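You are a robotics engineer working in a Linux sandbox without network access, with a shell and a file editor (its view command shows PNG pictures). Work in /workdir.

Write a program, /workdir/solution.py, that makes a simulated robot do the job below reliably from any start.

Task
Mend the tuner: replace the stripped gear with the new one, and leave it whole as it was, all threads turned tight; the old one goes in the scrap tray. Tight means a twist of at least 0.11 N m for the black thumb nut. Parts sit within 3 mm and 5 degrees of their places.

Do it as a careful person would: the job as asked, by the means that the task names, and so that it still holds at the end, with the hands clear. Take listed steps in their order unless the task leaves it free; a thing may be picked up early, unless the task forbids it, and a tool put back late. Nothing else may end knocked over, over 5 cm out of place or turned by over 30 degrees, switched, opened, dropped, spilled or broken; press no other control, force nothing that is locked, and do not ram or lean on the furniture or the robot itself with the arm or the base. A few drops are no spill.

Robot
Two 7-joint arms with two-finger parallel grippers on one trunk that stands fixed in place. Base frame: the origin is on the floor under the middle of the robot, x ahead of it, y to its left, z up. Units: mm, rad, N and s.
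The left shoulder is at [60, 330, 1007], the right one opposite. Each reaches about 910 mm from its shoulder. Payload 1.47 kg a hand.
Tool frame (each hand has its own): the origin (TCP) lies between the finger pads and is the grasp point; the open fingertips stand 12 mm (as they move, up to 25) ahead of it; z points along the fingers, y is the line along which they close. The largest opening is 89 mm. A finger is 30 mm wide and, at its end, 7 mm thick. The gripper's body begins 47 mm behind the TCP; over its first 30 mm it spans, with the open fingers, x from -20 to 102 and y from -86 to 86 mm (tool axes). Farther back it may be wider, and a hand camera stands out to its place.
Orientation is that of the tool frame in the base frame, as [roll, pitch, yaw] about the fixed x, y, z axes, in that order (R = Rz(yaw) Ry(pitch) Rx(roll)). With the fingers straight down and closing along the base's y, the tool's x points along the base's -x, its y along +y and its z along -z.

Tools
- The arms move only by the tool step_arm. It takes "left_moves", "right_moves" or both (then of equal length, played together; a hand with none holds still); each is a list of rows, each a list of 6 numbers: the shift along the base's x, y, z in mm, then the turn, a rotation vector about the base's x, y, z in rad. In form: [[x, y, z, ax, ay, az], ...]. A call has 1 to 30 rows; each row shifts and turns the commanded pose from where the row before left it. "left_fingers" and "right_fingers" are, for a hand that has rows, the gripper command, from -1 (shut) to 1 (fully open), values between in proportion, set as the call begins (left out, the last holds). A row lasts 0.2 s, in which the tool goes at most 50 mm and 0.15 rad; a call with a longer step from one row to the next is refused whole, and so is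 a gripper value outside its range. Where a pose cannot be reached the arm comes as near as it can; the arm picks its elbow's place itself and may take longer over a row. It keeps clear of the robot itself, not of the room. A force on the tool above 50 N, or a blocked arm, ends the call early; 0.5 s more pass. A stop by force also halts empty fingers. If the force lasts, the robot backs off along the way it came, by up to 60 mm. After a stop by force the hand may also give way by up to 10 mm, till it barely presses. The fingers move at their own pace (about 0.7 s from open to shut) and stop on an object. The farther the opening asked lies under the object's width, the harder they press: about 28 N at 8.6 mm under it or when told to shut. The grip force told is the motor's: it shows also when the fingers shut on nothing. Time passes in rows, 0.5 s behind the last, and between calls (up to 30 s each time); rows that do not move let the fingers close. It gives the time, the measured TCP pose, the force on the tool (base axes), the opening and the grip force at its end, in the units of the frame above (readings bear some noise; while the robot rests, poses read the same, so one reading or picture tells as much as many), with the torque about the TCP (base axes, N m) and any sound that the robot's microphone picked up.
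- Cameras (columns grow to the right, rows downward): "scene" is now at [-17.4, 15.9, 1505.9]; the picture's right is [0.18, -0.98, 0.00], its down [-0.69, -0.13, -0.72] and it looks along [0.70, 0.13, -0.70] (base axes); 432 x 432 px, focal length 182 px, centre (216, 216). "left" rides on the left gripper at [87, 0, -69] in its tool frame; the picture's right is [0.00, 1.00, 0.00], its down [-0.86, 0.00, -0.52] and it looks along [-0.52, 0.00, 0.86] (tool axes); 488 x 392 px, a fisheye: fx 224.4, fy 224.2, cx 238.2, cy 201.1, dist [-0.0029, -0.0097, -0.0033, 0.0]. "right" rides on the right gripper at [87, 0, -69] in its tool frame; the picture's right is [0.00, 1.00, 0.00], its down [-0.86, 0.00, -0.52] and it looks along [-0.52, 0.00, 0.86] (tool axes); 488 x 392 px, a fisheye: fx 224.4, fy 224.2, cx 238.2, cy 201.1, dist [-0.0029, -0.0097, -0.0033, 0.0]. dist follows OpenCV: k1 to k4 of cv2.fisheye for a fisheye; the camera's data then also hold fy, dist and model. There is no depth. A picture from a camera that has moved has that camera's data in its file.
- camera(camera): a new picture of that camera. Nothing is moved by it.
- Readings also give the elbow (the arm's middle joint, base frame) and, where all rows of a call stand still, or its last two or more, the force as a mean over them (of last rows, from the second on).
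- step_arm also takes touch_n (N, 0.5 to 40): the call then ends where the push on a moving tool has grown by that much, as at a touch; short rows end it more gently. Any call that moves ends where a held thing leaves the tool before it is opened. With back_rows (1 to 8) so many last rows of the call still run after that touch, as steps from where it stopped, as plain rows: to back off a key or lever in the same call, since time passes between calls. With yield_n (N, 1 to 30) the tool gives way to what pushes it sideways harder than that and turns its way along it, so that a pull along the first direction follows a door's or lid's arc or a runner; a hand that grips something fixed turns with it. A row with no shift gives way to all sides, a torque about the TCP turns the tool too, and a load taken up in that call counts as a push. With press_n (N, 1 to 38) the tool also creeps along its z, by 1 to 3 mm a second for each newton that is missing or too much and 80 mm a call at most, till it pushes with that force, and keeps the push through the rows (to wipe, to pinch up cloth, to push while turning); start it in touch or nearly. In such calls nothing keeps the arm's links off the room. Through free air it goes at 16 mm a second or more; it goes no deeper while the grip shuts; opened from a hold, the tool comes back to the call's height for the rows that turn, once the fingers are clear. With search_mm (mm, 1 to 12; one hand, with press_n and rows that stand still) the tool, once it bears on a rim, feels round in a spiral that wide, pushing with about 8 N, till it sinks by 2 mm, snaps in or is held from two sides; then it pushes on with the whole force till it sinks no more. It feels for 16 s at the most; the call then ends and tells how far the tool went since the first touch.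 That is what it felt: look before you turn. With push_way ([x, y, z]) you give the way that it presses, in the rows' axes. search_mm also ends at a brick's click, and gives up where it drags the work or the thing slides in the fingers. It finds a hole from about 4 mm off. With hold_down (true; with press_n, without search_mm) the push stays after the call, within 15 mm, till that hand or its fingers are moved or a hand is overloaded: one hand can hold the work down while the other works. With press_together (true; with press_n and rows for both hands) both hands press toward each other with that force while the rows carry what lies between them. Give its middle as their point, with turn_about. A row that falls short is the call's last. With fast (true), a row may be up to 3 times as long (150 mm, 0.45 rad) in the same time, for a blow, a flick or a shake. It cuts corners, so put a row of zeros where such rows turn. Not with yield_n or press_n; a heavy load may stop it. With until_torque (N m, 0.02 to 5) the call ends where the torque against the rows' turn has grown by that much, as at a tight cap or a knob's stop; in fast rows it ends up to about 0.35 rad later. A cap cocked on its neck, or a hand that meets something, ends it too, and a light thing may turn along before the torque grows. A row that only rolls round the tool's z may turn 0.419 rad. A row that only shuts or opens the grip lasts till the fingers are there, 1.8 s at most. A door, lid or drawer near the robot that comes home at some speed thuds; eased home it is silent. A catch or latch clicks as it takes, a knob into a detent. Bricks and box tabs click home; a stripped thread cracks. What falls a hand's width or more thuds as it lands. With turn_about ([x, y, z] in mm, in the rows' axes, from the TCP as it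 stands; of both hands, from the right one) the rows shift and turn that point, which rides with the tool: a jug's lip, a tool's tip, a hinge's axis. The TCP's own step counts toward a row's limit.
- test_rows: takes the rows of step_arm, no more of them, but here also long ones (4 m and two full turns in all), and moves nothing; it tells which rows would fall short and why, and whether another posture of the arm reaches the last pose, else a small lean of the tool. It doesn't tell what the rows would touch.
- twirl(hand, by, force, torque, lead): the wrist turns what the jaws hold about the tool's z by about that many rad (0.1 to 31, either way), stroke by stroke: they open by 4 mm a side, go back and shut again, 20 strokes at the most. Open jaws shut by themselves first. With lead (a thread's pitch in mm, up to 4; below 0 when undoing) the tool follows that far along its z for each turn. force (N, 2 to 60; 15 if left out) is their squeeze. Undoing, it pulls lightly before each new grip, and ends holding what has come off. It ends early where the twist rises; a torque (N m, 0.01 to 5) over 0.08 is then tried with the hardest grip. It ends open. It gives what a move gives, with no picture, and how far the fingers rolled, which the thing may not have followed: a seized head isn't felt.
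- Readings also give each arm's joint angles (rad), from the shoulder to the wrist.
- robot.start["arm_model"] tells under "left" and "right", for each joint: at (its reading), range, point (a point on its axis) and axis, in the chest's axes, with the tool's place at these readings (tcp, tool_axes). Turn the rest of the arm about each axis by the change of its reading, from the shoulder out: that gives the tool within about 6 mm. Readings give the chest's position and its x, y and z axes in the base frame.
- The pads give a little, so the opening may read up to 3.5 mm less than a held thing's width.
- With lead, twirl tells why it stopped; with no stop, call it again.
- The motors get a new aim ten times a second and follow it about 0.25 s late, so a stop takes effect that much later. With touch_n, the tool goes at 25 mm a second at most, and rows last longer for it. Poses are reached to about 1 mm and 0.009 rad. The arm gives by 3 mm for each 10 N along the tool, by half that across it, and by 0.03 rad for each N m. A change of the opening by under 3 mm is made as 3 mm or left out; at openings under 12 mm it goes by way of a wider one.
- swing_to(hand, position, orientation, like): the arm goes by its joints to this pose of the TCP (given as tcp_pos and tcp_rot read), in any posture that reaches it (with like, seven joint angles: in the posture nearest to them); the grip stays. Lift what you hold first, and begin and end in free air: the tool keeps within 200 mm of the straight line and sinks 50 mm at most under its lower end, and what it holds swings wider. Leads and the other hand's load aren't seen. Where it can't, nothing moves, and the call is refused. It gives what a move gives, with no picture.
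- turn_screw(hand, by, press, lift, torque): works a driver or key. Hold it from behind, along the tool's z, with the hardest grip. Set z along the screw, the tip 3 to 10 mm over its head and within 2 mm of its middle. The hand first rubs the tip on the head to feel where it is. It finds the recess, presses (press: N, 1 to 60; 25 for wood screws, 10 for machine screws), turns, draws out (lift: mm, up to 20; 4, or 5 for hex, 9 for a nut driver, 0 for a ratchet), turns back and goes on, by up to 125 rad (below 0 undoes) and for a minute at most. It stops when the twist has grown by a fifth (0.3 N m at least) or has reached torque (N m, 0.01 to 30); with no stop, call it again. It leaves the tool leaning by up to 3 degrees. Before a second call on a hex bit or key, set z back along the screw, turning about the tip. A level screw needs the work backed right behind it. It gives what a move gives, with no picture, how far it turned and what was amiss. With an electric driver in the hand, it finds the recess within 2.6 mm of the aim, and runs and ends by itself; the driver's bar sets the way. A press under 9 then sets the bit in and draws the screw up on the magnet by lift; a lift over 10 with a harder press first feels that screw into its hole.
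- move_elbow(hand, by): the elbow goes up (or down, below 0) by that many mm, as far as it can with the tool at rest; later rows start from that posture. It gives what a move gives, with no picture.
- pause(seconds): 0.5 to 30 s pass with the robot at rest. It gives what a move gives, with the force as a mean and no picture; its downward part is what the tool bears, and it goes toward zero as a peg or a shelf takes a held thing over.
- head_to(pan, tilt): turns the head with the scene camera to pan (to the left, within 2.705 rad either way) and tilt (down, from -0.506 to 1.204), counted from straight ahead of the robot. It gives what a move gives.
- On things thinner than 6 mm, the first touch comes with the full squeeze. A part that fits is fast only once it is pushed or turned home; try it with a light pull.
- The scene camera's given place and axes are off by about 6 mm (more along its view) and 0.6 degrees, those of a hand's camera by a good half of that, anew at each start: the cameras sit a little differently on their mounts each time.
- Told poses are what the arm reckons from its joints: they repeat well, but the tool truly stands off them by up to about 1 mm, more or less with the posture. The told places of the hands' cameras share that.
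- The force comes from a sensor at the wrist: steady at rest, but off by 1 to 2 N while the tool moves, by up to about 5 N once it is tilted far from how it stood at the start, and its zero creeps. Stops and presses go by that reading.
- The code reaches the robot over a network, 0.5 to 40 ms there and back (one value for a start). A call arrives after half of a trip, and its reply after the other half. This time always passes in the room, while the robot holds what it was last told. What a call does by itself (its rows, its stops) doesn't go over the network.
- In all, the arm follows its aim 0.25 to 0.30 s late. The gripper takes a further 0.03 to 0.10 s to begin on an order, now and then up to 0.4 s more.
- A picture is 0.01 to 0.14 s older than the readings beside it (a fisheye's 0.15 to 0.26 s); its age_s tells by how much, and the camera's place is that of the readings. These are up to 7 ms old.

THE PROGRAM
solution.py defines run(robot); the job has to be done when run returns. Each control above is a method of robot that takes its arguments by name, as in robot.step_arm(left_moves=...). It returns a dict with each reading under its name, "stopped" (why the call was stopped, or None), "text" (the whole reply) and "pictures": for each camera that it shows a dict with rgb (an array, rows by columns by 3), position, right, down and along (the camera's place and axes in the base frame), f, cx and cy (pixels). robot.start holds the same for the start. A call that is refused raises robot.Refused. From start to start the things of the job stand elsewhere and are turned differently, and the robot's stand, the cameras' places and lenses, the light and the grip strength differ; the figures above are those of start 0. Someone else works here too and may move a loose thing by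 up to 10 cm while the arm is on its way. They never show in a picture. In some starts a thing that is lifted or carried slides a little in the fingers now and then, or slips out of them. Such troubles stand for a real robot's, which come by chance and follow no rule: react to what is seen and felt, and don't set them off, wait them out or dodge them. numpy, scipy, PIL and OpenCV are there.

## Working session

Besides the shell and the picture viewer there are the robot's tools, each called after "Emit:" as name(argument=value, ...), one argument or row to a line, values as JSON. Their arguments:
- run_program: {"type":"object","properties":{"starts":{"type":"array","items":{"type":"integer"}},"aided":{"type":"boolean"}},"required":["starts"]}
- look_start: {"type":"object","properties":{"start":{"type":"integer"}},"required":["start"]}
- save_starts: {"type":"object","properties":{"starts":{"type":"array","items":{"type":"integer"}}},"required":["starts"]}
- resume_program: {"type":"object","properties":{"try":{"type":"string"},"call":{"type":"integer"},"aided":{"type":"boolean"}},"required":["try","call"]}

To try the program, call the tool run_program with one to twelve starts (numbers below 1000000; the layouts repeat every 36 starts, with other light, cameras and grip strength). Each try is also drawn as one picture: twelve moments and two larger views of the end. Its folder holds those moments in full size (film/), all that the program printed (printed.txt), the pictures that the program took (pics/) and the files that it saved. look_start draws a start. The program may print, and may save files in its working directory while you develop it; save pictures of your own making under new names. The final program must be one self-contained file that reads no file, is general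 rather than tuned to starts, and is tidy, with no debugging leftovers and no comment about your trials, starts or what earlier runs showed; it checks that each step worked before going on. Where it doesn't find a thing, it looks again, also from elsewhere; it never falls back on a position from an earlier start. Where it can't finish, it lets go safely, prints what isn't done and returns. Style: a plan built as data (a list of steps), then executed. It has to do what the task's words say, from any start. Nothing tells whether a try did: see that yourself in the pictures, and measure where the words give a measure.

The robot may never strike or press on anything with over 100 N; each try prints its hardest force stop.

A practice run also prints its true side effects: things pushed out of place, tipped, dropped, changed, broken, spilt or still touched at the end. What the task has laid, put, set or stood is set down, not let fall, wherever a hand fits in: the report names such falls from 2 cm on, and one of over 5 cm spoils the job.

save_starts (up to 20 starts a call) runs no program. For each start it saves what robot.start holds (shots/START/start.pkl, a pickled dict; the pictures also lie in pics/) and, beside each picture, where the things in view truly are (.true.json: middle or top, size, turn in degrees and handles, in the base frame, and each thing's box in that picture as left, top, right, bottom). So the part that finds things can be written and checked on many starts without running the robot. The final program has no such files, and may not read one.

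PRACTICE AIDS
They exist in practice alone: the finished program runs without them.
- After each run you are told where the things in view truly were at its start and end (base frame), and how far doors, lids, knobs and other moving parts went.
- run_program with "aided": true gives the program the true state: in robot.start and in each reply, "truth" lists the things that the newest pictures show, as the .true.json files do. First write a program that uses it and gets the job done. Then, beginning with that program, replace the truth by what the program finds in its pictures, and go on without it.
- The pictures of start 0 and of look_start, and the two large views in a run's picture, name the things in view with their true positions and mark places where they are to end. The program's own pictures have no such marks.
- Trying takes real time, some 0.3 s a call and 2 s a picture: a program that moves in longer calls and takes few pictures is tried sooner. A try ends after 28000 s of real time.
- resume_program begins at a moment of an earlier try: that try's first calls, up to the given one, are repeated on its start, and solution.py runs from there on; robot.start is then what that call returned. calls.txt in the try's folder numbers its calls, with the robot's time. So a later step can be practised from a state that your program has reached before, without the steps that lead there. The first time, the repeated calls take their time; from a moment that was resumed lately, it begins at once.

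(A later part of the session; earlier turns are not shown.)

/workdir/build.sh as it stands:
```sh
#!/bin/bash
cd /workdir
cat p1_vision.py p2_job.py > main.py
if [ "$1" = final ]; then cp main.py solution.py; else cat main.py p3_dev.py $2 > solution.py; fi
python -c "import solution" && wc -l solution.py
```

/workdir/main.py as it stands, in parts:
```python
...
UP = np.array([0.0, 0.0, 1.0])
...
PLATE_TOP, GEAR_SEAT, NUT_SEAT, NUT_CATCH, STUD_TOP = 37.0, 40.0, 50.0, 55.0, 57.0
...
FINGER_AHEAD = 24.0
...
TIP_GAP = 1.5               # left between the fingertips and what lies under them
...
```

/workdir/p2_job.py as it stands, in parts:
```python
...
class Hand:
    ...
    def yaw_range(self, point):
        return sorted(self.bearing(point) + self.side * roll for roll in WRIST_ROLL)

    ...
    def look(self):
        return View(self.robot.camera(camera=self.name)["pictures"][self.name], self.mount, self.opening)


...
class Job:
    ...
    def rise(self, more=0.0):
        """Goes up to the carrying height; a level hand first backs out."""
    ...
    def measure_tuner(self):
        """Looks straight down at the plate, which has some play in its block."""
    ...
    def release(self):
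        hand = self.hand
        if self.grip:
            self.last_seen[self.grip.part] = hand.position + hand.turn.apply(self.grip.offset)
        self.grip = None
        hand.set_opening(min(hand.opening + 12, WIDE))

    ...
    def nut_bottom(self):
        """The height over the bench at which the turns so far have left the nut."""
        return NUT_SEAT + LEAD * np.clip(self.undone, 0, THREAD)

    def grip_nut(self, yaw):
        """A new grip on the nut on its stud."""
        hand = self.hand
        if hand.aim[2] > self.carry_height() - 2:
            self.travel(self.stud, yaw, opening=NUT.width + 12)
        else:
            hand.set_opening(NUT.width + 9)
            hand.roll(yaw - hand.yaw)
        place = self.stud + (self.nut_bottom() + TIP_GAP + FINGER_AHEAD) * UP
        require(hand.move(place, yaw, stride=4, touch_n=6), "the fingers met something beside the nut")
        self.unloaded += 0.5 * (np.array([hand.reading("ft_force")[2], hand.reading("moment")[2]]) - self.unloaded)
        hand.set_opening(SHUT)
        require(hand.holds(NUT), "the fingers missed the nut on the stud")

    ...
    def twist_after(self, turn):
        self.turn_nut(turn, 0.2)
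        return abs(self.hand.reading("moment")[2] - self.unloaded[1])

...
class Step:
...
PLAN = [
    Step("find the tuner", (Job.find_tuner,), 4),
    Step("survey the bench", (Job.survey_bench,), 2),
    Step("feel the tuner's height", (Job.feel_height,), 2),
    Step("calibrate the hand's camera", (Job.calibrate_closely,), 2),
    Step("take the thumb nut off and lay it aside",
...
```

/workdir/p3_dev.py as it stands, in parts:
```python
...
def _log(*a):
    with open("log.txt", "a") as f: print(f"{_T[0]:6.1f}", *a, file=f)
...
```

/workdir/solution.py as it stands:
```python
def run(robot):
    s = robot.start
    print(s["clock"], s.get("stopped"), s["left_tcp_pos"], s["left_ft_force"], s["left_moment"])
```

Emit:
resume_program(
  try="041_start101",
  call=236,
  aided=true,
)

```text
start 101: the program ran to its end; ended at 434 s after 0 calls; force stops 0; side effects: tn nut is still touched; picture: runs/044_start101/film.png
truly, at the start (base frame, mm): new gear middle [339.0, -91.0, 865.0], turned -127.0 degrees; black thumb nut middle [530.0, -7.0, 914.0], turned -135.0 degrees; stripped gear middle [530.0, -7.0, 905.0], turned -135.0 degrees; scrap tray inside top [660.0, 72.0, 864.0], turned -103.0 degrees; drill switch middle [646.0, -236.0, 1249.0], turned to -12.0 degrees (shut -12.0, open 12.0); drill feed lever middle [634.0, -338.0, 1306.0], turned to -0.0 degrees (shut 0.0, open 100.0); drill quill middle [686.0, -276.0, 1210.0], slid to -0.0 (shut 0.0, open 60.0); drill chuck middle [686.0, -276.0, 1137.0], turned to 0.0 degrees (shut 0.0, open 360.0); open gear tuner middle [506.0, 5.0, 893.0], turned -135.0 degrees; maple chip middle [495.0, -297.0, 864.0], turned -158.0 degrees
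truly, at the end (base frame, mm): new gear middle [531.0, -7.0, 905.0], turned -136.0 degrees; black thumb nut middle [530.0, -7.0, 914.0], turned -3.0 degrees; stripped gear middle [660.0, 71.0, 869.0], turned 156.0 degrees; scrap tray inside top [660.0, 72.0, 864.0], turned -103.0 degrees; open gear tuner middle [506.0, 5.0, 894.0], turned -136.0 degrees; scrap tray middle [660.0, 72.0, 871.0], turned -103.0 degrees; walnut chip middle [672.0, -85.0, 865.0], turned -146.0 degrees; maple chip middle [732.0, -10.0, 865.0], turned -116.0 degrees; maple heel block middle [742.0, -63.0, 875.0], turned -135.0 degrees; walnut heel block middle [774.0, -138.0, 875.0], turned -135.0 degrees; maple chip middle [495.0, -297.0, 864.0], turned -158.0 degrees; mahogany brace middle [822.0, -23.0, 869.0], turned -135.0 degrees; maple brace middle [857.0, 20.0, 869.0], turned -135.0 degrees; beige wood middle [857.0, -58.0, 869.0], slid to 0.0 (shut 0.0, open 4.0); drill chuck middle [686.0, -276.0, 1137.0], turned to 0.0 degrees (shut 0.0, open 360.0); drill feed lever middle [634.0, -338.0, 1306.0], turned to -0.0 degrees (shut 0.0, open 100.0)
truly, parts that move: drill switch turns from -12 (shut) to 12 (open) degrees: -12 at the start, -12 to -12 on the way, -12 at the end; drill feed lever turns from 0 (shut) to 100 (open) degrees: -0 at the start, -0 to -0 on the way, -0 at the end; drill quill slides from 0 (shut) to 60 (open) mm: -0 at the start, -0 to -0 on the way, -0 at the end; drill chuck turns from 0 (shut) to 360 (open) degrees: 0 at the start, 0 to 0 on the way, 0 at the end; beige wood slides from 0 (shut) to 4 (open) mm: 0 at the start, 0 to 0 on the way, 0 at the end
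clock: 433.6
left_tcp_pos: [531.0, -6.9, 935.1]
left_tcp_rot: [-3.139, 0.003, -2.391]
left_ft_force: [-0.6, 0.1, -0.7]
left_moment: [0.05, -0.07, -0.02]
left_opening: 17.5
left_grasp_force: 28.0
left_joint angles: [0.141, 0.45, 0.588, 1.62, -0.271, 1.152, -1.597]
left_elbow: [221.0, 277.9, 1252.0]
right_tcp_pos: [290.0, -380.3, 1149.8]
right_tcp_rot: [3.14, 0.002, 2.375]
right_ft_force: [0.6, -0.9, -0.5]
right_moment: [0.13, 0.09, 0.01]
right_opening: 88.9
right_grasp_force: 0.1
right_joint angles: [0.759, -0.93, -0.442, 2.112, -0.37, 1.888, -2.012]
right_elbow: [-74.2, -489.0, 1220.1]
left joints allow a turn about the tool's z of: [1.745, -4.887]
chest position: [-0.0, -0.0, 1007.0]
chest axes: [[1.0, 0.0, 0.0], [0.0, 1.0, 0.0], [0.0, 0.0, 1.0]]
head pan, tilt: [-0.044, 0.878]
stopped in row 11 (left hand): the torque grew by the amount asked; the commanded pose is now the measured one
```

```bash
cd /workdir && cp final_v1.py solution.py
```

```text
(no output)
```

```bash
cd /workdir && cat > solution.py <<'EOF'
def run(robot):
    s = robot.start
    print(s["clock"], s.get("stopped"), s["left_tcp_pos"], s["left_ft_force"], s["left_moment"])
EOF
sed -n 246,253p runs/041_start101/calls.txt | tr '\n' ';'; tail -9 runs/042_start101/calls.txt | tr '\n' ';'
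```

```text
246 446.3 s step_arm;247 446.3 s camera;248 448.0 s step_arm;249 450.8 s step_arm;250 452.0 s step_arm;251 453.4 s step_arm;252 456.3 s step_arm;253 457.5 s step_arm;237 418.0 s step_arm;238 424.0 s step_arm;239 424.0 s camera;240 425.7 s step_arm;241 428.5 s step_arm;242 429.6 s step_arm;243 431.2 s step_arm;244 434.2 s step_arm;245 435.4 s step_arm;
```

Emit:
resume_program(
  try="041_start101",
  call=252,
  aided=true,
)

```text
start 101: the program ran to its end; ended at 458 s after 0 calls; force stops 0; side effects: none; picture: runs/045_start101/film.png
truly, at the start (base frame, mm): new gear middle [339.0, -91.0, 865.0], turned -127.0 degrees; black thumb nut middle [530.0, -7.0, 914.0], turned -135.0 degrees; stripped gear middle [530.0, -7.0, 905.0], turned -135.0 degrees; scrap tray inside top [660.0, 72.0, 864.0], turned -103.0 degrees; drill switch middle [646.0, -236.0, 1249.0], turned to -12.0 degrees (shut -12.0, open 12.0); drill feed lever middle [634.0, -338.0, 1306.0], turned to -0.0 degrees (shut 0.0, open 100.0); drill quill middle [686.0, -276.0, 1210.0], slid to -0.0 (shut 0.0, open 60.0); drill chuck middle [686.0, -276.0, 1137.0], turned to 0.0 degrees (shut 0.0, open 360.0); open gear tuner middle [506.0, 5.0, 893.0], turned -135.0 degrees; maple chip middle [495.0, -297.0, 864.0], turned -158.0 degrees
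truly, at the end (base frame, mm): new gear middle [531.0, -7.0, 905.0], turned -137.0 degrees; black thumb nut middle [531.0, -7.0, 914.0], turned -11.0 degrees; stripped gear middle [660.0, 71.0, 869.0], turned 156.0 degrees; scrap tray inside top [660.0, 72.0, 864.0], turned -103.0 degrees; open gear tuner middle [507.0, 5.0, 893.0], turned -136.0 degrees; maple chip middle [495.0, -297.0, 864.0], turned -158.0 degrees; drill feed lever middle [634.0, -338.0, 1306.0], turned to -0.0 degrees (shut 0.0, open 100.0); drill switch middle [646.0, -236.0, 1249.0], turned to -12.0 degrees (shut -12.0, open 12.0); drill chuck middle [686.0, -276.0, 1137.0], turned to 0.0 degrees (shut 0.0, open 360.0); drill quill middle [686.0, -276.0, 1210.0], slid to -0.0 (shut 0.0, open 60.0); scrap tray middle [660.0, 72.0, 871.0], turned -103.0 degrees
truly, parts that move: drill switch turns from -12 (shut) to 12 (open) degrees: -12 at the start, -12 to -12 on the way, -12 at the end; drill feed lever turns from 0 (shut) to 100 (open) degrees: -0 at the start, -0 to -0 on the way, -0 at the end; drill quill slides from 0 (shut) to 60 (open) mm: -0 at the start, -0 to -0 on the way, -0 at the end; drill chuck turns from 0 (shut) to 360 (open) degrees: 0 at the start, 0 to 0 on the way, 0 at the end; beige wood slides from 0 (shut) to 15 (open) mm: 0 at the start, 0 to 0 on the way, 0 at the end; beige wood slides from 0 (shut) to 4 (open) mm: 0 at the start, 0 to 0 on the way, 0 at the end
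457.8 None [359.7, 200.1, 1139.6] [-0.5, 0.1, -0.5] [0.02, -0.08, -0.01]
```

```bash
cd /workdir && cp final_v1.py solution.py
```

```text
(no output)
```

```bash
cd /workdir && cat runs/0[2-4]*_start*/log.txt | grep "STOP" | sed 's/.*STOP //; s/stopped in row [0-9]* ([a-z]* hand): //; s/(\[.*//; s/[0-9]\+/N/g' | cut -c1-90 | sort | uniq -c | sort -rn | head -20; grep -l "50 N\|force on the tool was\|too" runs/0[2-4]*_start*/log.txt | head -3
```

```text
    324 the force on the tool changed by as much as was asked; the commanded pose now l 
    159 the force on the tool changed by as much as was asked; the commanded pose now  
     71 the force on the tool changed by as much as was asked; the commanded pose now li 
     50 the torque grew by the amount asked; the commanded pose is now the measured one 
     34 DROP left the tool 
     25 the held thing left the tool; the commanded pose is now the measured one 
     18 it sank and bears again, or is held from two sides; the commanded pose is now t 
     18 it sank and bears again, or is held from two sides; the commanded pose is now  
      4 the torque grew by the amount asked; the commanded pose is now the measured on 
      2 the force on the tool passed its limit at N N (the readings are from after the  
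runs/020_start10/log.txt
runs/020_start16/log.txt
runs/020_start17/log.txt
```

```bash
cd /workdir && grep -B4 -A3 "passed its limit" runs/0*_start*/log.txt | cut -c1-250
```

```text
runs/030_start18/log.txt- 487.7 fit_flat (v69, v70) thumb nut [567.11  56.66 864.2 ] -> Pose[[569.35  54.97 864.2 ] yaw -0.8 tilt 0.00 fit 0.32]
runs/030_start18/log.txt- 487.7 find_part (v69, v70) thumb nut [567.11  56.66 864.2 ] -> Pose[[566.66  56.52 864.37] yaw 152.4 tilt -1.38 fit 0.46]
runs/030_start18/log.txt- 487.7 part_guesses v70 thumb nut [565.61  56.66 864.2 ] 150 -> ([625.61  -0.34 864.2 ], [511.61  97.16 864.2 ], [487.61  73.16 864.2 ], [549.11 134.66 864.2 ], [532.61 118.16 864.2 ])
runs/030_start18/log.txt- 487.7 choose_grip  thumb nut Pose[[566.66  56.52 864.37] yaw 152.4 tilt -1.38 fit 0.46] (v69, v70) -> (2.66, 0.00, 9.00, False)
runs/030_start18/log.txt: 493.1 #305 STOP stopped in row 3 (left hand): the force on the tool passed its limit at 50 N (the readings are from after the  ([558.3, 61.0, 927.7], [-0.2, 0.4, 2.8], [-0.05, 0.0, -0.01])
runs/030_start18/log.txt- 493.1 #305 TEXT stops so far: 1, the hardest at 50 N
runs/030_start18/log.txt- 493.1 TROUBLE the hand did not get where it was sent @ f/fetch/pick_up/take/go
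runs/030_start18/log.txt- 493.1 #305 ==== get the hand clear
--
runs/030_start18/log.txt- 524.7 fit_flat (v78, v77) thumb nut [567.26  56.79 864.2 ] -> Pose[[565.42  60.12 864.2 ] yaw 5.7 tilt 0.00 fit 0.32]
runs/030_start18/log.txt- 524.7 find_part (v78, v77) thumb nut [567.26  56.79 864.2 ] -> Pose[[566.92  57.57 867.24] yaw 323.3 tilt 1.39 fit 0.47]
runs/030_start18/log.txt- 524.7 choose_grip  thumb nut Pose[[566.92  57.57 867.24] yaw 323.3 tilt 1.39 fit 0.47] (v77, v78) -> (2.50, 0.00, 9.00, False)
runs/030_start18/log.txt- 529.5 #329 TEXT stops so far: 1, the hardest at 50 N
runs/030_start18/log.txt: 530.5 #330 STOP stopped in row 3 (left hand): the force on the tool passed its limit at 62 N (the readings are from after the  ([559.8, 62.8, 927.9], [-0.8, 0.6, 2.0], [0.0, 0.02, 0.0])
runs/030_start18/log.txt- 530.5 #330 TEXT stops so far: 2, the hardest at 62 N
runs/030_start18/log.txt- 530.5 TROUBLE the hand did not get where it was sent @ f/fetch/pick_up/take/go
runs/030_start18/log.txt- 530.5 #330 ==== get the hand clear
```

```bash
cd /workdir && cat > solution.py <<'EOF'
def run(robot):
    s = robot.start
    print(s["clock"], s.get("stopped"), s["left_tcp_pos"], s["left_ft_force"], s["left_moment"], s["left_opening"])
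EOF
grep -c "stops so far" runs/030_start18/log.txt; grep "stops so far" runs/030_start18/log.txt | cut -c1-60 | head -5; grep -B3 "#329 TEXT" runs/030_start18/log.txt | cut -c1-60 | head -1; sed -n 327,331p runs/030_start18/calls.txt
```

```text
23
 493.1 #305 TEXT stops so far: 1, the hardest at 50 N
 494.0 #306 TEXT stops so far: 1, the hardest at 50 N
 495.4 #307 TEXT stops so far: 1, the hardest at 50 N
 499.0 #308 TEXT stops so far: 1, the hardest at 50 N
 500.4 #310 TEXT stops so far: 1, the hardest at 50 N
 524.7 fit_flat (v78, v77) thumb nut [567.26  56.79 864.2 ] 
327 524.7 s step_arm
328 524.8 s camera
329 529.5 s step_arm
330 530.5 s step_arm
331 531.4 s step_arm
```

Emit:
resume_program(
  try="041_start101",
  call=229,
  aided=true,
)

```text
start 101: the program ran to its end; ended at 426 s after 0 calls; force stops 0; side effects: tn nut is still touched; picture: runs/046_start101/film.png
truly, at the start (base frame, mm): new gear middle [339.0, -91.0, 865.0], turned -127.0 degrees; black thumb nut middle [530.0, -7.0, 914.0], turned -135.0 degrees; stripped gear middle [530.0, -7.0, 905.0], turned -135.0 degrees; scrap tray inside top [660.0, 72.0, 864.0], turned -103.0 degrees; drill switch middle [646.0, -236.0, 1249.0], turned to -12.0 degrees (shut -12.0, open 12.0); drill feed lever middle [634.0, -338.0, 1306.0], turned to -0.0 degrees (shut 0.0, open 100.0); drill quill middle [686.0, -276.0, 1210.0], slid to -0.0 (shut 0.0, open 60.0); drill chuck middle [686.0, -276.0, 1137.0], turned to 0.0 degrees (shut 0.0, open 360.0); open gear tuner middle [506.0, 5.0, 893.0], turned -135.0 degrees; maple chip middle [495.0, -297.0, 864.0], turned -158.0 degrees
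truly, at the end (base frame, mm): new gear middle [530.0, -8.0, 906.0], turned -137.0 degrees; black thumb nut middle [530.0, -8.0, 915.0], turned 11.0 degrees; stripped gear middle [660.0, 71.0, 869.0], turned 156.0 degrees; scrap tray inside top [660.0, 72.0, 864.0], turned -103.0 degrees; open gear tuner middle [506.0, 4.0, 894.0], turned -135.0 degrees; scrap tray middle [660.0, 72.0, 871.0], turned -103.0 degrees; walnut chip middle [672.0, -85.0, 865.0], turned -146.0 degrees; maple chip middle [732.0, -10.0, 865.0], turned -116.0 degrees; maple heel block middle [742.0, -63.0, 875.0], turned -135.0 degrees; walnut heel block middle [774.0, -138.0, 875.0], turned -135.0 degrees; maple chip middle [495.0, -297.0, 864.0], turned -158.0 degrees; mahogany brace middle [822.0, -23.0, 869.0], turned -135.0 degrees; maple brace middle [857.0, 20.0, 869.0], turned -135.0 degrees; beige wood middle [857.0, -58.0, 869.0], slid to 0.0 (shut 0.0, open 4.0); drill chuck middle [686.0, -276.0, 1137.0], turned to 0.0 degrees (shut 0.0, open 360.0); drill feed lever middle [634.0, -338.0, 1306.0], turned to -0.0 degrees (shut 0.0, open 100.0)
truly, parts that move: drill switch turns from -12 (shut) to 12 (open) degrees: -12 at the start, -12 to -12 on the way, -12 at the end; drill feed lever turns from 0 (shut) to 100 (open) degrees: -0 at the start, -0 to -0 on the way, -0 at the end; drill quill slides from 0 (shut) to 60 (open) mm: -0 at the start, -0 to -0 on the way, -0 at the end; drill chuck turns from 0 (shut) to 360 (open) degrees: 0 at the start, 0 to 0 on the way, 0 at the end; beige wood slides from 0 (shut) to 4 (open) mm: 0 at the start, 0 to 0 on the way, 0 at the end
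426.2 stopped in row 7 (left hand): the torque grew by the amount asked; the commanded pose is now the measured one [530.7, -7.3, 935.6] [-0.9, 0.7, -0.5] [-0.01, -0.06, -0.02] 17.5
```

```bash
cd /workdir && cp final_v1.py solution.py
```

```text
(no output)
```

```bash
cd /workdir && python - <<'EOF'
import re,glob,numpy as np
for run in sorted(glob.glob("runs/03[67]_start*")+glob.glob("runs/04[02]_start*")):
    txt=open(run+"/log.txt").read()
    G=[(float(m[1]),float(m[2].split()[2])) for m in re.finditer(r"grip_nut undone (\S+) tcp \[(.*?)\]",txt)]
    b=re.findall(r"match_plate -> \(\[(.*?)\]",txt)
    if not G or not b: continue
    gap=[z-24-910-0.8/6.283*min(max(u,0),37.7) for u,z in G]
    tw=re.findall(r"twist -0.0\d undone (\S+) -> (\S+)",txt)
    print(run[5:],"bench",b[0].split()[2],"gap",' '.join(f"{g:.1f}" for g in gap[:20]),"| n",len(tw),tw[:1],tw[-1:])
EOF
```

```text
036_start15 bench 860.4 gap 1.5 1.5 1.4 1.0 0.9 0.6 0.6 1.2 1.7 2.2 1.2 0.7 1.1 0.7 0.6 0.6 | n 9 [('0.25', '0.057')] [('0.05', '0.167')]
036_start21 bench 860.5 gap 2.1 2.0 1.2 0.4 1.1 0.8 1.0 0.6 0.9 2.1 1.9 2.9 3.3 3.6 2.5 3.5 | n 9 [('0.04', '0.060')] [('-0.16', '0.170')]
036_start23 bench 860.1 gap 1.1 1.5 0.9 0.1 0.9 0.9 0.0 0.9 0.7 2.1 2.9 2.8 2.8 3.2 2.9 2.8 | n 24 [('0.21', '0.097')] [('-0.37', '0.177')]
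036_start25 bench 859.5 gap 1.0 0.6 0.2 -0.5 0.2 -0.1 -0.2 0.2 0.2 1.1 1.9 2.1 2.1 2.4 1.9 2.4 | n 11 [('0.15', '0.001')] [('-0.10', '0.161')]
036_start28 bench 860.4 gap 2.1 1.8 1.3 0.4 0.4 1.4 0.1 0.7 0.6 1.0 1.3 2.1 2.3 3.3 3.8 3.3 2.9 3.0 | n 9 [('0.35', '0.040')] [('0.15', '0.160')]
036_start32 bench 860.3 gap 1.9 1.9 0.3 0.7 -0.0 0.9 0.3 0.7 1.2 1.7 2.2 3.2 3.2 3.3 2.6 3.8 | n 9 [('0.06', '0.079')] [('-0.14', '0.179')]
036_start37 bench 859.9 gap 1.9 1.1 1.1 2.0 0.7 -0.0 0.2 0.3 0.6 1.2 1.6 2.9 2.3 1.9 1.9 2.4 | n 9 [('0.09', '0.072')] [('-0.11', '0.172')]
036_start38 bench 860.2 gap 1.7 1.5 1.2 0.8 0.4 -0.1 0.7 0.0 0.3 2.4 2.6 3.4 2.8 2.6 2.3 1.7 | n 10 [('0.20', '0.023')] [('-0.02', '0.163')]
037_start40 bench 859.6 gap 1.0 0.9 0.9 0.2 0.7 -0.2 0.9 -0.1 -0.2 1.5 1.8 2.2 2.5 1.8 2.9 2.3 | n 8 [('0.20', '0.087')] [('0.02', '0.167')]
037_start41 bench 860.4 gap 1.5 1.4 1.1 0.5 1.2 0.7 0.2 0.3 1.3 | n 0 [] []
037_start42 bench 860.4 gap 1.5 1.3 1.4 0.6 1.5 0.3 0.6 1.0 1.0 | n 0 [] []
037_start43 bench 860.4 gap 1.9 2.3 1.6 0.4 0.9 1.1 0.7 0.1 0.8 1.8 2.2 1.3 1.3 0.8 0.8 1.1 0.6 | n 6 [('0.39', '0.055')] [('0.27', '0.175')]
037_start44 bench 860.5 gap 1.7 1.5 0.9 0.8 0.9 0.8 0.7 0.7 1.6 | n 0 [] []
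037_start45 bench 860.6 gap 1.9 2.3 1.7 0.2 1.1 0.7 1.7 1.5 1.2 2.1 2.5 3.3 2.9 3.5 2.8 3.1 | n 6 [('0.35', '0.008')] [('0.23', '0.168')]
037_start46 bench 859.6 gap 1.8 1.2 0.3 -0.3 0.7 0.1 -0.6 -0.4 0.2 1.9 2.3 2.1 2.6 1.8 3.0 3.0 | n 13 [('0.03', '0.030')] [('-0.27', '0.180')]
037_start47 bench 860.6 gap 1.7 1.8 1.0 1.4 1.0 1.2 0.5 0.9 0.8 | n 0 [] []
040_start44 bench 860.5 gap 1.6 2.6 3.1 3.1 3.7 3.3 3.6 | n 10 [('0.13', '0.050')] [('-0.09', '0.190')]
042_start101 bench 860.4 gap 2.0 1.7 1.0 0.6 0.4 0.8 0.6 0.1 1.2 2.3 2.8 3.3 2.8 3.3 3.2 2.8 | n 22 [('0.16', '0.067')] [('-0.36', '0.167')]
```

```bash
cd /workdir && python - <<'EOF'
s=open('p2_job.py').read()
s=s.replace('''        """A new grip on the nut on its stud."""''','''        """A new grip on the nut on its stud, well clear of the gear, so that all twist goes into the nut."""''')
s=s.replace("place = self.stud + (self.nut_bottom() + TIP_GAP + FINGER_AHEAD) * UP","place = self.stud + (max(self.nut_bottom() + TIP_GAP, NUT_SEAT + 3) + FINGER_AHEAD) * UP")
open('p2_job.py','w').write(s)
EOF
cat > x7.py <<'EOF'

def _verify(j):
    h = j.hand
    def yaw():
        h.look(); return _TR["nut"]["yaw"] - _TR["tuner"]["yaw"]
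    j.measure_tuner(); y0 = yaw()
    j.undone = 0.0; j.grip_nut(h.yaw_range(j.stud)[0] + 2.6)
    up = []
    while len(up) < 25 and (not up or up[-1] < 0.105): up.append(j.twist_after(-0.02))
    y1 = yaw()
    j.grip_nut(h.yaw)
    back = [j.twist_after(0.025) for _ in range(22)]
    y2 = yaw()
    print(f"VERIFY yaw {y0} -> {y1} at {up[-1]:.2f} ({len(up)} steps); undoing: max {max(back):.2f}, end {back[-1]:.2f}, yaw {y2}")
    _log("VERIFY", np.round(up, 2), np.round(back, 2))
    j.release(); j.rise()
PLAN.insert(8, Step("VERIFY", (_verify,), 1))
EOF
./build.sh dev x7.py
```

```text
1670 solution.py
```

Emit:
run_program(
  starts=[110,111,112,113,114,115],
  aided=true,
)

```text
start 110: the program ran to its end; ended at 446 s after 272 calls; force stops 0; side effects: none; picture: runs/047_start110/film.png
truly, at the start (base frame, mm): new gear middle [495.0, -159.0, 865.0], turned 2.0 degrees; black thumb nut middle [601.0, -7.0, 914.0], turned -135.0 degrees; stripped gear middle [601.0, -7.0, 905.0], turned -135.0 degrees; scrap tray inside top [691.0, 100.0, 864.0], turned -103.0 degrees; open gear tuner middle [577.0, 5.0, 893.0], turned -135.0 degrees; maple chip middle [566.0, -297.0, 864.0], turned -158.0 degrees; drill feed lever middle [705.0, -338.0, 1306.0], turned to -0.0 degrees (shut 0.0, open 100.0); scrap tray middle [691.0, 100.0, 871.0], turned -103.0 degrees
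truly, at the end (base frame, mm): new gear middle [601.0, -7.0, 905.0], turned -44.0 degrees; black thumb nut middle [601.0, -7.0, 914.0], turned 8.0 degrees; stripped gear middle [691.0, 100.0, 869.0], turned 160.0 degrees; scrap tray inside top [691.0, 100.0, 864.0], turned -103.0 degrees; open gear tuner middle [577.0, 4.0, 893.0], turned -134.0 degrees; maple chip middle [566.0, -297.0, 864.0], turned -158.0 degrees; scrap tray middle [691.0, 100.0, 871.0], turned -103.0 degrees; drill feed lever middle [705.0, -338.0, 1306.0], turned to -0.0 degrees (shut 0.0, open 100.0)
truly, parts that move: drill feed lever turns from 0 (shut) to 100 (open) degrees: -0 at the start, -0 to -0 on the way, -0 at the end; drill switch turns from -12 (shut) to 12 (open) degrees: -12 at the start, -12 to -12 on the way, -12 at the end; drill chuck turns from 0 (shut) to 360 (open) degrees: 0 at the start, 0 to 0 on the way, 0 at the end; drill quill slides from 0 (shut) to 60 (open) mm: -0 at the start, -0 to -0 on the way, -0 at the end; beige wood slides from 0 (shut) to 15 (open) mm: 0 at the start, 0 to 0 on the way, 0 at the end; beige wood slides from 0 (shut) to 4 (open) mm: 0 at the start, 0 to 0 on the way, 0 at the end
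VERIFY yaw 132.0 -> 133.0 at 0.11 (4 steps); undoing: max 0.17, end 0.08, yaw 141.0
The tuner is mended.
t=446 real=481

start 111: the program ran to its end; ended at 473 s after 298 calls; force stops 0; side effects: none; picture: runs/047_start111/film.png
truly, at the start (base frame, mm): new gear middle [474.0, -31.0, 865.0], turned 83.0 degrees; black thumb nut middle [566.0, 99.0, 914.0], turned -135.0 degrees; stripped gear middle [566.0, 99.0, 905.0], turned -135.0 degrees; scrap tray inside top [684.0, 192.0, 864.0], turned -129.0 degrees; maple chip middle [530.0, -191.0, 864.0], turned -158.0 degrees; drill switch middle [682.0, -130.0, 1249.0], turned to -12.0 degrees (shut -12.0, open 12.0); drill chuck middle [721.0, -170.0, 1137.0], turned to 0.0 degrees (shut 0.0, open 360.0); drill quill middle [721.0, -170.0, 1210.0], slid to -0.0 (shut 0.0, open 60.0); drill feed lever middle [670.0, -232.0, 1306.0], turned to -0.0 degrees (shut 0.0, open 100.0); open gear tuner middle [541.0, 111.0, 893.0], turned -135.0 degrees
truly, at the end (base frame, mm): new gear middle [566.0, 99.0, 905.0], turned 46.0 degrees; black thumb nut middle [566.0, 99.0, 914.0], turned 38.0 degrees; stripped gear middle [685.0, 191.0, 869.0], turned 172.0 degrees; scrap tray inside top [684.0, 192.0, 864.0], turned -129.0 degrees; open gear tuner middle [541.0, 110.0, 893.0], turned -134.0 degrees; maple chip middle [530.0, -191.0, 864.0], turned -158.0 degrees; scrap tray middle [684.0, 192.0, 871.0], turned -129.0 degrees; drill feed lever middle [670.0, -232.0, 1306.0], turned to -0.0 degrees (shut 0.0, open 100.0)
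truly, parts that move: drill switch turns from -12 (shut) to 12 (open) degrees: -12 at the start, -12 to -12 on the way, -12 at the end; drill chuck turns from 0 (shut) to 360 (open) degrees: 0 at the start, 0 to 0 on the way, 0 at the end; drill quill slides from 0 (shut) to 60 (open) mm: -0 at the start, -0 to -0 on the way, -0 at the end; drill feed lever turns from 0 (shut) to 100 (open) degrees: -0 at the start, -0 to -0 on the way, -0 at the end; beige wood slides from 0 (shut) to 15 (open) mm: 0 at the start, 0 to 0 on the way, 0 at the end; beige wood slides from 0 (shut) to 4 (open) mm: 0 at the start, 0 to 0 on the way, 0 at the end
screw the thumb nut on tight: the part slipped out of the fingers
screw the thumb nut on tight: the part slipped out of the fingers
VERIFY yaw 151.0 -> 150.0 at 0.14 (9 steps); undoing: max 0.14, end 0.03, yaw 172.0
The tuner is mended.
t=473 real=502

start 112: the program ran to its end; ended at 439 s after 273 calls; force stops 0; side effects: none; picture: runs/047_start112/film.png
truly, at the start (base frame, mm): new gear middle [407.0, -124.0, 865.0], turned 77.0 degrees; black thumb nut middle [530.0, -78.0, 914.0], turned -135.0 degrees; stripped gear middle [530.0, -78.0, 905.0], turned -135.0 degrees; scrap tray inside top [600.0, 57.0, 864.0], turned -131.0 degrees; drill switch middle [646.0, -307.0, 1249.0], turned to -12.0 degrees (shut -12.0, open 12.0); open gear tuner middle [506.0, -66.0, 893.0], turned -135.0 degrees; drill quill middle [686.0, -346.0, 1210.0], slid to -0.0 (shut 0.0, open 60.0); drill feed lever middle [634.0, -409.0, 1306.0], turned to -0.0 degrees (shut 0.0, open 100.0); drill chuck middle [686.0, -346.0, 1137.0], turned to 0.0 degrees (shut 0.0, open 360.0); maple chip middle [495.0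, -368.0, 864.0], turned -158.0 degrees; scrap tray middle [600.0, 57.0, 871.0], turned -131.0 degrees
truly, at the end (base frame, mm): new gear middle [530.0, -78.0, 905.0], turned 46.0 degrees; black thumb nut middle [530.0, -78.0, 914.0], turned 43.0 degrees; stripped gear middle [600.0, 58.0, 869.0], turned -145.0 degrees; scrap tray inside top [600.0, 57.0, 864.0], turned -131.0 degrees; open gear tuner middle [506.0, -66.0, 893.0], turned -134.0 degrees; drill switch middle [646.0, -307.0, 1249.0], turned to -12.0 degrees (shut -12.0, open 12.0); maple chip middle [495.0, -368.0, 864.0], turned -158.0 degrees; drill chuck middle [686.0, -346.0, 1137.0], turned to 0.0 degrees (shut 0.0, open 360.0); drill quill middle [686.0, -346.0, 1210.0], slid to -0.0 (shut 0.0, open 60.0); drill feed lever middle [634.0, -409.0, 1306.0], turned to -0.0 degrees (shut 0.0, open 100.0); walnut chip middle [672.0, -155.0, 865.0], turned -146.0 degrees; scrap tray middle [600.0, 57.0, 871.0], turned -131.0 degrees
truly, parts that move: drill switch turns from -12 (shut) to 12 (open) degrees: -12 at the start, -12 to -12 on the way, -12 at the end; drill quill slides from 0 (shut) to 60 (open) mm: -0 at the start, -0 to -0 on the way, -0 at the end; drill feed lever turns from 0 (shut) to 100 (open) degrees: -0 at the start, -0 to -0 on the way, -0 at the end; drill chuck turns from 0 (shut) to 360 (open) degrees: 0 at the start, 0 to 0 on the way, 0 at the end; beige wood slides from 0 (shut) to 15 (open) mm: 0 at the start, 0 to 0 on the way, 0 at the end; beige wood slides from 0 (shut) to 4 (open) mm: 0 at the start, 0 to 0 on the way, 0 at the end
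take the thumb nut off and lay it aside: the part slipped out of the fingers
VERIFY yaw 149.0 -> 149.0 at 0.13 (1 steps); undoing: max 0.15, end 0.01, yaw 177.0
The tuner is mended.
t=439 real=483

start 113: the program ran to its end; ended at 524 s after 315 calls; force stops 0; side effects: none; picture: runs/047_start113/film.png
truly, at the start (base frame, mm): new gear middle [644.0, 51.0, 865.0], turned 37.0 degrees; black thumb nut middle [566.0, 99.0, 914.0], turned -135.0 degrees; stripped gear middle [566.0, 99.0, 905.0], turned -135.0 degrees; scrap tray inside top [689.0, 179.0, 864.0], turned -119.0 degrees; maple chip middle [530.0, -191.0, 864.0], turned -158.0 degrees; open gear tuner middle [541.0, 111.0, 893.0], turned -135.0 degrees; drill feed lever middle [670.0, -232.0, 1306.0], turned to -0.0 degrees (shut 0.0, open 100.0)
truly, at the end (base frame, mm): new gear middle [566.0, 99.0, 905.0], turned 46.0 degrees; black thumb nut middle [566.0, 99.0, 914.0], turned -5.0 degrees; stripped gear middle [690.0, 178.0, 869.0], turned 166.0 degrees; scrap tray inside top [689.0, 179.0, 864.0], turned -119.0 degrees; open gear tuner middle [541.0, 110.0, 893.0], turned -134.0 degrees; maple chip middle [530.0, -191.0, 864.0], turned -158.0 degrees; scrap tray middle [689.0, 179.0, 871.0], turned -119.0 degrees; drill feed lever middle [670.0, -232.0, 1306.0], turned to -0.0 degrees (shut 0.0, open 100.0)
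truly, parts that move: drill feed lever turns from 0 (shut) to 100 (open) degrees: -0 at the start, -0 to -0 on the way, -0 at the end; drill chuck turns from 0 (shut) to 360 (open) degrees: 0 at the start, 0 to 0 on the way, 0 at the end; drill quill slides from 0 (shut) to 60 (open) mm: -0 at the start, -0 to -0 on the way, -0 at the end; drill switch turns from -12 (shut) to 12 (open) degrees: -12 at the start, -12 to -12 on the way, -12 at the end; beige wood slides from 0 (shut) to 15 (open) mm: 0 at the start, 0 to 0 on the way, 0 at the end; beige wood slides from 0 (shut) to 4 (open) mm: 0 at the start, 0 to 0 on the way, 0 at the end
screw the thumb nut on tight: the part slipped out of the fingers
VERIFY yaw 127.0 -> 127.0 at 0.12 (1 steps); undoing: max 0.19, end 0.04, yaw 129.0
The tuner is mended.
t=524 real=553

start 114: the program ran to its end; ended at 439 s after 271 calls; force stops 0; side effects: none; picture: runs/047_start114/film.png
truly, at the start (base frame, mm): new gear middle [622.0, -17.0, 865.0], turned 145.0 degrees; black thumb nut middle [495.0, -42.0, 914.0], turned -135.0 degrees; stripped gear middle [495.0, -42.0, 905.0], turned -135.0 degrees; scrap tray inside top [373.0, -134.0, 864.0], turned 86.0 degrees; open gear tuner middle [471.0, -30.0, 893.0], turned -135.0 degrees; drill quill middle [651.0, -311.0, 1210.0], slid to -0.0 (shut 0.0, open 60.0); drill chuck middle [651.0, -311.0, 1137.0], turned to 0.0 degrees (shut 0.0, open 360.0); drill feed lever middle [599.0, -373.0, 1306.0], turned to -0.0 degrees (shut 0.0, open 100.0); scrap tray middle [373.0, -134.0, 871.0], turned 86.0 degrees; maple chip middle [460.0, -332.0, 864.0], turned -158.0 degrees; walnut chip middle [636.0, -120.0, 865.0], turned -146.0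 degrees; maple chip middle [697.0, -46.0, 865.0], turned -116.0 degrees
truly, at the end (base frame, mm): new gear middle [495.0, -43.0, 905.0], turned 134.0 degrees; black thumb nut middle [495.0, -43.0, 914.0], turned 28.0 degrees; stripped gear middle [374.0, -134.0, 869.0], turned -148.0 degrees; scrap tray inside top [373.0, -134.0, 864.0], turned 86.0 degrees; scrap tray middle [373.0, -134.0, 871.0], turned 86.0 degrees; drill switch middle [611.0, -271.0, 1249.0], turned to -12.0 degrees (shut -12.0, open 12.0); drill chuck middle [651.0, -311.0, 1137.0], turned to 0.0 degrees (shut 0.0, open 360.0); open gear tuner middle [471.0, -31.0, 893.0], turned -134.0 degrees; drill quill middle [651.0, -311.0, 1210.0], slid to -0.0 (shut 0.0, open 60.0); maple chip middle [460.0, -332.0, 864.0], turned -158.0 degrees; drill feed lever middle [599.0, -373.0, 1306.0], turned to -0.0 degrees (shut 0.0, open 100.0); walnut chip middle [636.0, -120.0, 865.0], turned -146.0 degrees; maple heel block middle [707.0, -99.0, 875.0], turned -135.0 degrees
truly, parts that move: drill quill slides from 0 (shut) to 60 (open) mm: -0 at the start, -0 to -0 on the way, -0 at the end; drill chuck turns from 0 (shut) to 360 (open) degrees: 0 at the start, 0 to 0 on the way, 0 at the end; drill feed lever turns from 0 (shut) to 100 (open) degrees: -0 at the start, -0 to -0 on the way, -0 at the end; drill switch turns from -12 (shut) to 12 (open) degrees: -12 at the start, -12 to -12 on the way, -12 at the end; beige wood slides from 0 (shut) to 15 (open) mm: 0 at the start, 0 to 0 on the way, 0 at the end; beige wood slides from 0 (shut) to 4 (open) mm: 0 at the start, 0 to 0 on the way, 0 at the end
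VERIFY yaw 129.0 -> 129.0 at 0.19 (1 steps); undoing: max 0.16, end 0.02, yaw 162.0
The tuner is mended.
t=439 real=470

start 115: the program ran to its end; ended at 462 s after 278 calls; force stops 0; side effects: none; picture: runs/047_start115/film.png
truly, at the start (base frame, mm): new gear middle [501.0, -57.0, 865.0], turned -103.0 degrees; black thumb nut middle [636.0, 28.0, 914.0], turned -135.0 degrees; stripped gear middle [636.0, 28.0, 905.0], turned -135.0 degrees; scrap tray inside top [734.0, 160.0, 864.0], turned -156.0 degrees; maple chip middle [601.0, -262.0, 864.0], turned -158.0 degrees; open gear tuner middle [612.0, 40.0, 893.0], turned -135.0 degrees; drill feed lever middle [740.0, -303.0, 1306.0], turned to -0.0 degrees (shut 0.0, open 100.0)
truly, at the end (base frame, mm): new gear middle [637.0, 28.0, 905.0], turned -134.0 degrees; black thumb nut middle [637.0, 28.0, 914.0], turned 33.0 degrees; stripped gear middle [734.0, 159.0, 869.0], turned 165.0 degrees; scrap tray inside top [734.0, 160.0, 864.0], turned -156.0 degrees; open gear tuner middle [612.0, 39.0, 893.0], turned -134.0 degrees; maple chip middle [601.0, -262.0, 864.0], turned -158.0 degrees
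truly, parts that move: drill feed lever turns from 0 (shut) to 100 (open) degrees: -0 at the start, -0 to -0 on the way, -0 at the end; drill switch turns from -12 (shut) to 12 (open) degrees: -12 at the start, -12 to -12 on the way, -12 at the end; drill chuck turns from 0 (shut) to 360 (open) degrees: 0 at the start, 0 to 0 on the way, 0 at the end; drill quill slides from 0 (shut) to 60 (open) mm: -0 at the start, -0 to -0 on the way, -0 at the end; beige wood slides from 0 (shut) to 15 (open) mm: 0 at the start, 0 to 0 on the way, 0 at the end; beige wood slides from 0 (shut) to 4 (open) mm: 0 at the start, 0 to 0 on the way, 0 at the end
VERIFY yaw 140.0 -> 140.0 at 0.12 (12 steps); undoing: max 0.14, end 0.02, yaw 167.0
The tuner is mended.
t=462 real=495
```

```bash
cd /workdir && ./build.sh final
```

```text
1550 solution.py
```

```bash
cd /workdir && for r in runs/047_start*; do echo $r; python dig.py $r "==== take the thumb" "==== VERIFY" | grep "twists\|TROUBLE\|limit" | cut -c1-220; grep -o "grip_nut undone.*grasp [0-9.]*" $r/log.txt | sed -n '1p;$p' | cut -c1-100; done
```

```text
runs/047_start110
   twists from 0.13 .00
   twists from 0.26 .00 .02 .00
   twists from 0.20 .03 .05 .08 .09 .10 .10 .12 .13 .14 .15 .18
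grip_nut undone 0.0 tcp [599.8  -8.1 937.4] open 18.1 grasp 25.9
grip_nut undone -0.1 tcp [600.8  -7.1 937.2] open 18.1 grasp 26.1
runs/047_start111
   twists from 0.13 .02 .02
   twists from 0.39 .00 .01
 284.7 TROUBLE the part slipped out of the fingers @ start_nut/fetch/pick_up/take/rise/_mv2/move/<genexpr>/step
 298.2 TROUBLE the part slipped out of the fingers @ start_nut/fetch/pick_up/take/rise/_mv2/move/<genexpr>/step
   twists from 0.34 .04 .05 .10 .12 .10 .15 .15 .16
grip_nut undone 0.0 tcp [563.8  98.1 937.5] open 18.0 grasp 23.8
grip_nut undone -0.2 tcp [564.8  98.6 936.6] open 17.6 grasp 23.7
runs/047_start112
   twists from 0.13 .02 .02 .02 .03
 170.6 TROUBLE the part slipped out of the fingers @ park_nut/lay_on_bench/set_down/lower/_mv2/move/<genexpr>/step
   twists from 0.42 .00 .05 .10 .11 .13 .14 .17
grip_nut undone 0.0 tcp [529.1 -77.1 938. ] open 18.0 grasp 27.8
grip_nut undone -0.0 tcp [528.7 -78.  937.4] open 17.7 grasp 27.9
runs/047_start113
   twists from 0.13 .01 .01
   twists from 0.39 .01 .00
 288.2 TROUBLE the part slipped out of the fingers @ start_nut/turn_over/set_down/travel/go/_mv2/move/<genexpr>/step
   twists from 1.98 .04 .18
grip_nut undone 0.0 tcp [565.8  99.  937.9] open 17.9 grasp 28.5
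grip_nut undone -0.0 tcp [565.7  99.9 936.8] open 17.6 grasp 27.8
runs/047_start114
   twists from 0.13 .01 .01 .01 .03
   twists from 0.09 .03 .03 .04 .06 .07 .08 .09 .09 .12 .13 .16
grip_nut undone 0.0 tcp [495.  -43.5 937.3] open 18.0 grasp 27.4
grip_nut undone -0.0 tcp [495.4 -43.  937.7] open 17.6 grasp 27.8
runs/047_start115
   twists from 0.13 .02 .02
   twists from 0.39 .02 .01
   twists from 0.21 .06 .08 .08 .09 .10 .12 .12 .16
grip_nut undone 0.0 tcp [635.9  27.2 937.5] open 18.0 grasp 28.2
grip_nut undone -0.2 tcp [636.4  27.8 937.8] open 17.3 grasp 28.0
```

```bash
cd /workdir && python dig.py runs/047_start113 "==== screw" | grep -v "match_plate\|fit_flat" | cut -c1-200; grep "VERIFY" runs/047_start113/log.txt | cut -c1-300;  python dig.py runs/047_start113 "==== take the thumb" "==== put" | tail -8 | cut -c1-200
```

```text
 264.5 #151 ==== screw the thumb nut on tight
 267.5 find_part (v29, v30) thumb nut -> [536.26 179.66 864.4 ] yaw -1.2 fit 0.88]
 267.5 choose_grip thumb nut [536.26 179.66 864.4 ] yaw -1.2 fit 0.88] (v29, v30) -> (3.75, 0.00, 0.00, True)
 275.7 #161 v32 take tcp [536.3 179.5 885.8] yaw 3.7 open 17.6 q [ 0.2 0.0 -0.0] HELD [-0.5 0.2 21.8 ] tilt 0 twist -42.1
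 275.7 seen_in_hand v32 21.40 -> ([ 0.26 0.07 21.4 ], 0.00)
 279.4 #164 v33 lower_onto_stud tcp [565.7 98.5 950. ] yaw 3.9 open 17.6 q [ 0.3 0.0 -0.0] HELD [-0.8 -0.2 19. ] tilt 0 twist -43.5 {nut: ([565, 98, 931], 2, 0)}
 279.4 seen_in_hand v33 21.40 -> ([-1.58 0.05 21.4 ], 0.00)
 280.7 #166 v34 lower_onto_stud tcp [567.3 100.2 950.8] yaw 3.9 open 17.6 q [ 0.3 0.0 -0.0] HELD [-1.1 0.6 19.7] tilt 0 twist -43.5 {nut: ([567, 99, 931], 2, 0)}
 280.7 seen_in_hand v34 21.40 -> ([-1.76 0.38 21.4 ], 0.00)
 285.6 lower_onto_stud 52.0 2 -> None
 288.2 #170 STOP the held thing left the tool; the commanded pose is now the measured one ([492.0, 24.6, 949.7], [0.0, -0.9, -0.1], [0.13, 0.01, 0.01])
 288.2 TROUBLE the part slipped out of the fingers @ start_nut/turn_over/set_down/travel/go/_mv2/move/<genexpr>/step
 289.2 #171 ==== screw the thumb nut on tight
 290.6 #173 v35 look_down_at tcp [457.1 -45. 950.7] yaw 3.7 open 89.0 q [ 0.5 0.2 -0.0] {new: ([566, 99, 905], 44, 0), nut: ([566, 99, 919], 3, 0), tuner: ([542, 111, 893], -136, 0)}
 299.9 find_part (v38, v39) thumb nut -> [566.25 99.57 919.1 ] yaw 0.2 fit 0.65]
 299.9 find_part (v39, v38) thumb nut -> [566.13 99.47 918.53] yaw 2.0 fit 0.72]
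 299.9 find_part (v39, v38) thumb nut -> [541.63 90.98 858.07] yaw 8.4 fit 0.34]
 299.9 choose_grip thumb nut [566.13 99.47 918.53] yaw 2.0 fit 0.72] (v38, v39) -> (3.80, 0.00, 0.00, True)
 309.0 #187 v41 take tcp [566.4 99.1 940.2] yaw 3.8 open 17.9 q [ 0.3 0.0 -0.0] HELD [-0.3 -0.1 21.2 ] tilt 0 twist -34.9
 309.0 seen_in_hand v41 21.67 -> ([ 0.39 -0.32 21.67], -0.00)
 311.7 #190 v42 lower_onto_stud tcp [566.2 98.5 950.1] yaw 3.9 open 17.9 q [ 0.3 0.0 -0.0] HELD [-0.5 0.2 21.1 ] tilt 0 twist -34.4 {new: ([566, 98, 915], 52, 0), nut: ([566, 98, 929], 11, 0), tuner: 
 311.7 seen_in_hand v42 21.67 -> ([ 0.54 -0.08 21.67], 0.00)
 312.9 #191 STOP the force on the tool ([565.9, 98.4, 949.4], [0.1, 0.3, -0.9], [0.15, 0.06, 0.0])
 312.9 lower_onto_stud 52.0 2 -> 63.3
 330.7 #192 TEXT the left tool went since the first touch: [-1.4, 2.0, -0.1]
 330.7 feel_for_hole 4 2.5 -> 56.9
 340.3 #197 v43 measure_tuner tcp [509.1 41. 948.3] yaw 3.9 open 29.4 q [ 0.4 0.1 -0.0] {new: ([565, 99, 908], 57, 0), nut: ([565, 99, 921], -134, 0), tuner: ([539, 106, 896], -123, 0)}
 343.4 #199 STOP the force on the tool ([568.0, 102.1, 950.6], [-0.1, -1.0, 0.8], [0.16, 0.0, 0.0])
 343.4 feel_top -> 65.5
 352.2 lift F [ 0. -0.9 1.1] [0.3 0. ] [565.4 98.6 940.6] False
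 352.2 nut_is_on_thread -> True
 474.7 #266 STOP the torque grew by the amount asked; the commanded pose is now the measured one ([565.7, 100.0, 938.4], [0.9, 0.3, 0.2], [0.15, 0.02, -0.02])
   twists from 1.98 .04 .18
 481.5 #272 v44 measure_tuner tcp [516.3 36. 950.5] yaw 4.0 open 29.4 q [ 0.5 0.0 -0.0] {new: ([565, 99, 905], 44, 0), nut: ([565, 99, 914], -8, 0), tuner: ([541, 111, 893], -135, 0)}
 485.7 #274 STOP the force on the tool ([568.8, 102.2, 943.2], [0.3, -0.4, 1.4], [0.09, 0.07, 0.02])
 486.9 feel_top -> 58.1
 486.9 #275 ==== VERIFY
   twists from -0.02 .11
 495.6 #283 v47 yaw tcp [566.4 99.8 937.8] yaw 2.7 open 17.6 q [ 0.2 0.1 -0.0] {new: ([566, 99, 905], 44, 0), nut: ([566, 99, 914], -9, 0), tuner: ([542, 111, 894], -136, 0)}
   twists from 0.00 .07 .10 .09 .13 .16 .18 .18 .19 .18 .15 .16 .13 .13 .13 .12 .12 .10 .08 .06 .07 .05 .04
 516.9 #310 v48 yaw tcp [565.6 99.6 937. ] yaw 3.2 open 17.6 q [ 0.3 0.0 -0.0] {new: ([566, 99, 905], 46, 1), nut: ([566, 99, 914], -5, 1), tuner: ([541, 110, 894], -134, 1)}
 516.9 VERIFY [0.1] [0.0 0.1 0.0 0.1 0.1 0.1 0.1 0.1 0.1 0.1 0.1 0.1 0.1 0.1 0.1 0.1 0.1 0.0 0.0 0.0 0.0 0.0]
 519.1 #312 ==== take the hands away
 486.9 #275 ==== VERIFY
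 516.9 VERIFY [0.12] [0.07 0.1  0.09 0.13 0.16 0.18 0.18 0.19 0.18 0.15 0.16 0.13 0.13 0.13 0.12 0.12 0.1  0.08 0.06 0.07 0.05 0.04]
 85.7 match_plate -> ([565.84 99.2 860.4 ], -2.35, 0.35)
   twists from 0.13 .01 .01
   twists from 0.39 .01 .00
 100.6 break_nut_loose -> None
 174.2 lift F [-0.4 -0.4 0.2] [0.0 0. ] [566.1 98.8 943.3] True
 183.3 #98 STOP the force on the tool ([536.2, 181.0, 885.4], [-0.3, -0.7, 0.8], [0.13, -0.01, 0.01])
 188.2 #102 v14 look_down_at tcp [497.5 114.9 949.8] yaw 4.7 open 88.3 q [ 0.4 -0.0 0. ] {nut: ([536, 179, 864], -7, 0), old: ([566, 98, 905], -134, 0), tuner: ([541, 110, 893], -135, 0)}
 189.8 find_part (v14, v15) thumb nut -> [536.23 179.85 864.4 ] yaw -1.4 fit 0.89]
```

```bash
cd /workdir && python - <<'EOF'
import re,glob,numpy as np
np.set_printoptions(precision=1,suppress=True)
D={"gear":[], "nut":[]}
for run in sorted(glob.glob("runs/0[2-4]*_start*")):
    try: L=open(run+"/log.txt").read().split("\n")
    except: continue
    h0=s0=None
    for l in L:
        m=re.search(r"v\d+ (\w+)/_look2 .*open (\S+).*HELD \[(.*?)\] tilt (\d+) twist (\S+)",l)
        if m:
            who=m[1]; h=np.array(m[3].split(),float); kind="gear" if float(m[2])>22 else "nut"; tilt=int(m[4])
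            if who=="take": h0=h; s0=None
        m=re.search(r"seen_in_hand\s+v\d+ \S+ -> \(\[(.*?)\], (\S+)\)",l)
        if m and h0 is not None:
            s=np.array(m[1].split(),float)
            if who=="take": s0=s
            elif who=="lower_onto_stud" and s0 is not None:
                if np.linalg.norm(h-h0)>1.8 or np.linalg.norm((s-s0)[:2])>1.0: print(run[5:],kind,"true move",h-h0,"tilt",tilt,"seen",(s-s0)[:2])
                D[kind].append(np.linalg.norm((s-s0)[:2])); h0=None
for k in D: print(k,len(D[k]),np.percentile(D[k],[50,90,95,100]))
EOF
grep -h -B8 "nut_is_on_thread" runs/0[3-4]*_start*/log.txt | grep "fit_flat" | grep -o "fit 0\.[0-9]*" | sort | uniq -c | tr '\n' ' '
```

```text
030_start30 gear true move [ 0.4  1.  -0.6] tilt 0 seen [-6.2  1.1]
036_start21 gear true move [ 0.   0.5 -0.2] tilt 0 seen [1.5 0.1]
036_start25 nut true move [0.  0.1 2.2] tilt 0 seen [2.9 0.3]
037_start40 nut true move [0.4 0.2 0.8] tilt 0 seen [1.  0.4]
047_start113 nut true move [-0.3 -0.5 -2.8] tilt 0 seen [-1.8 -0. ]
gear 46 [0.4 0.8 1.  6.3]
nut 48 [0.4 0.9 1.  2.9]
      1 fit 0.84       1 fit 0.85       2 fit 0.86       3 fit 0.87       1 fit 0.88       6 fit 0.89       4 fit 0.90       3 fit 0.91 
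```

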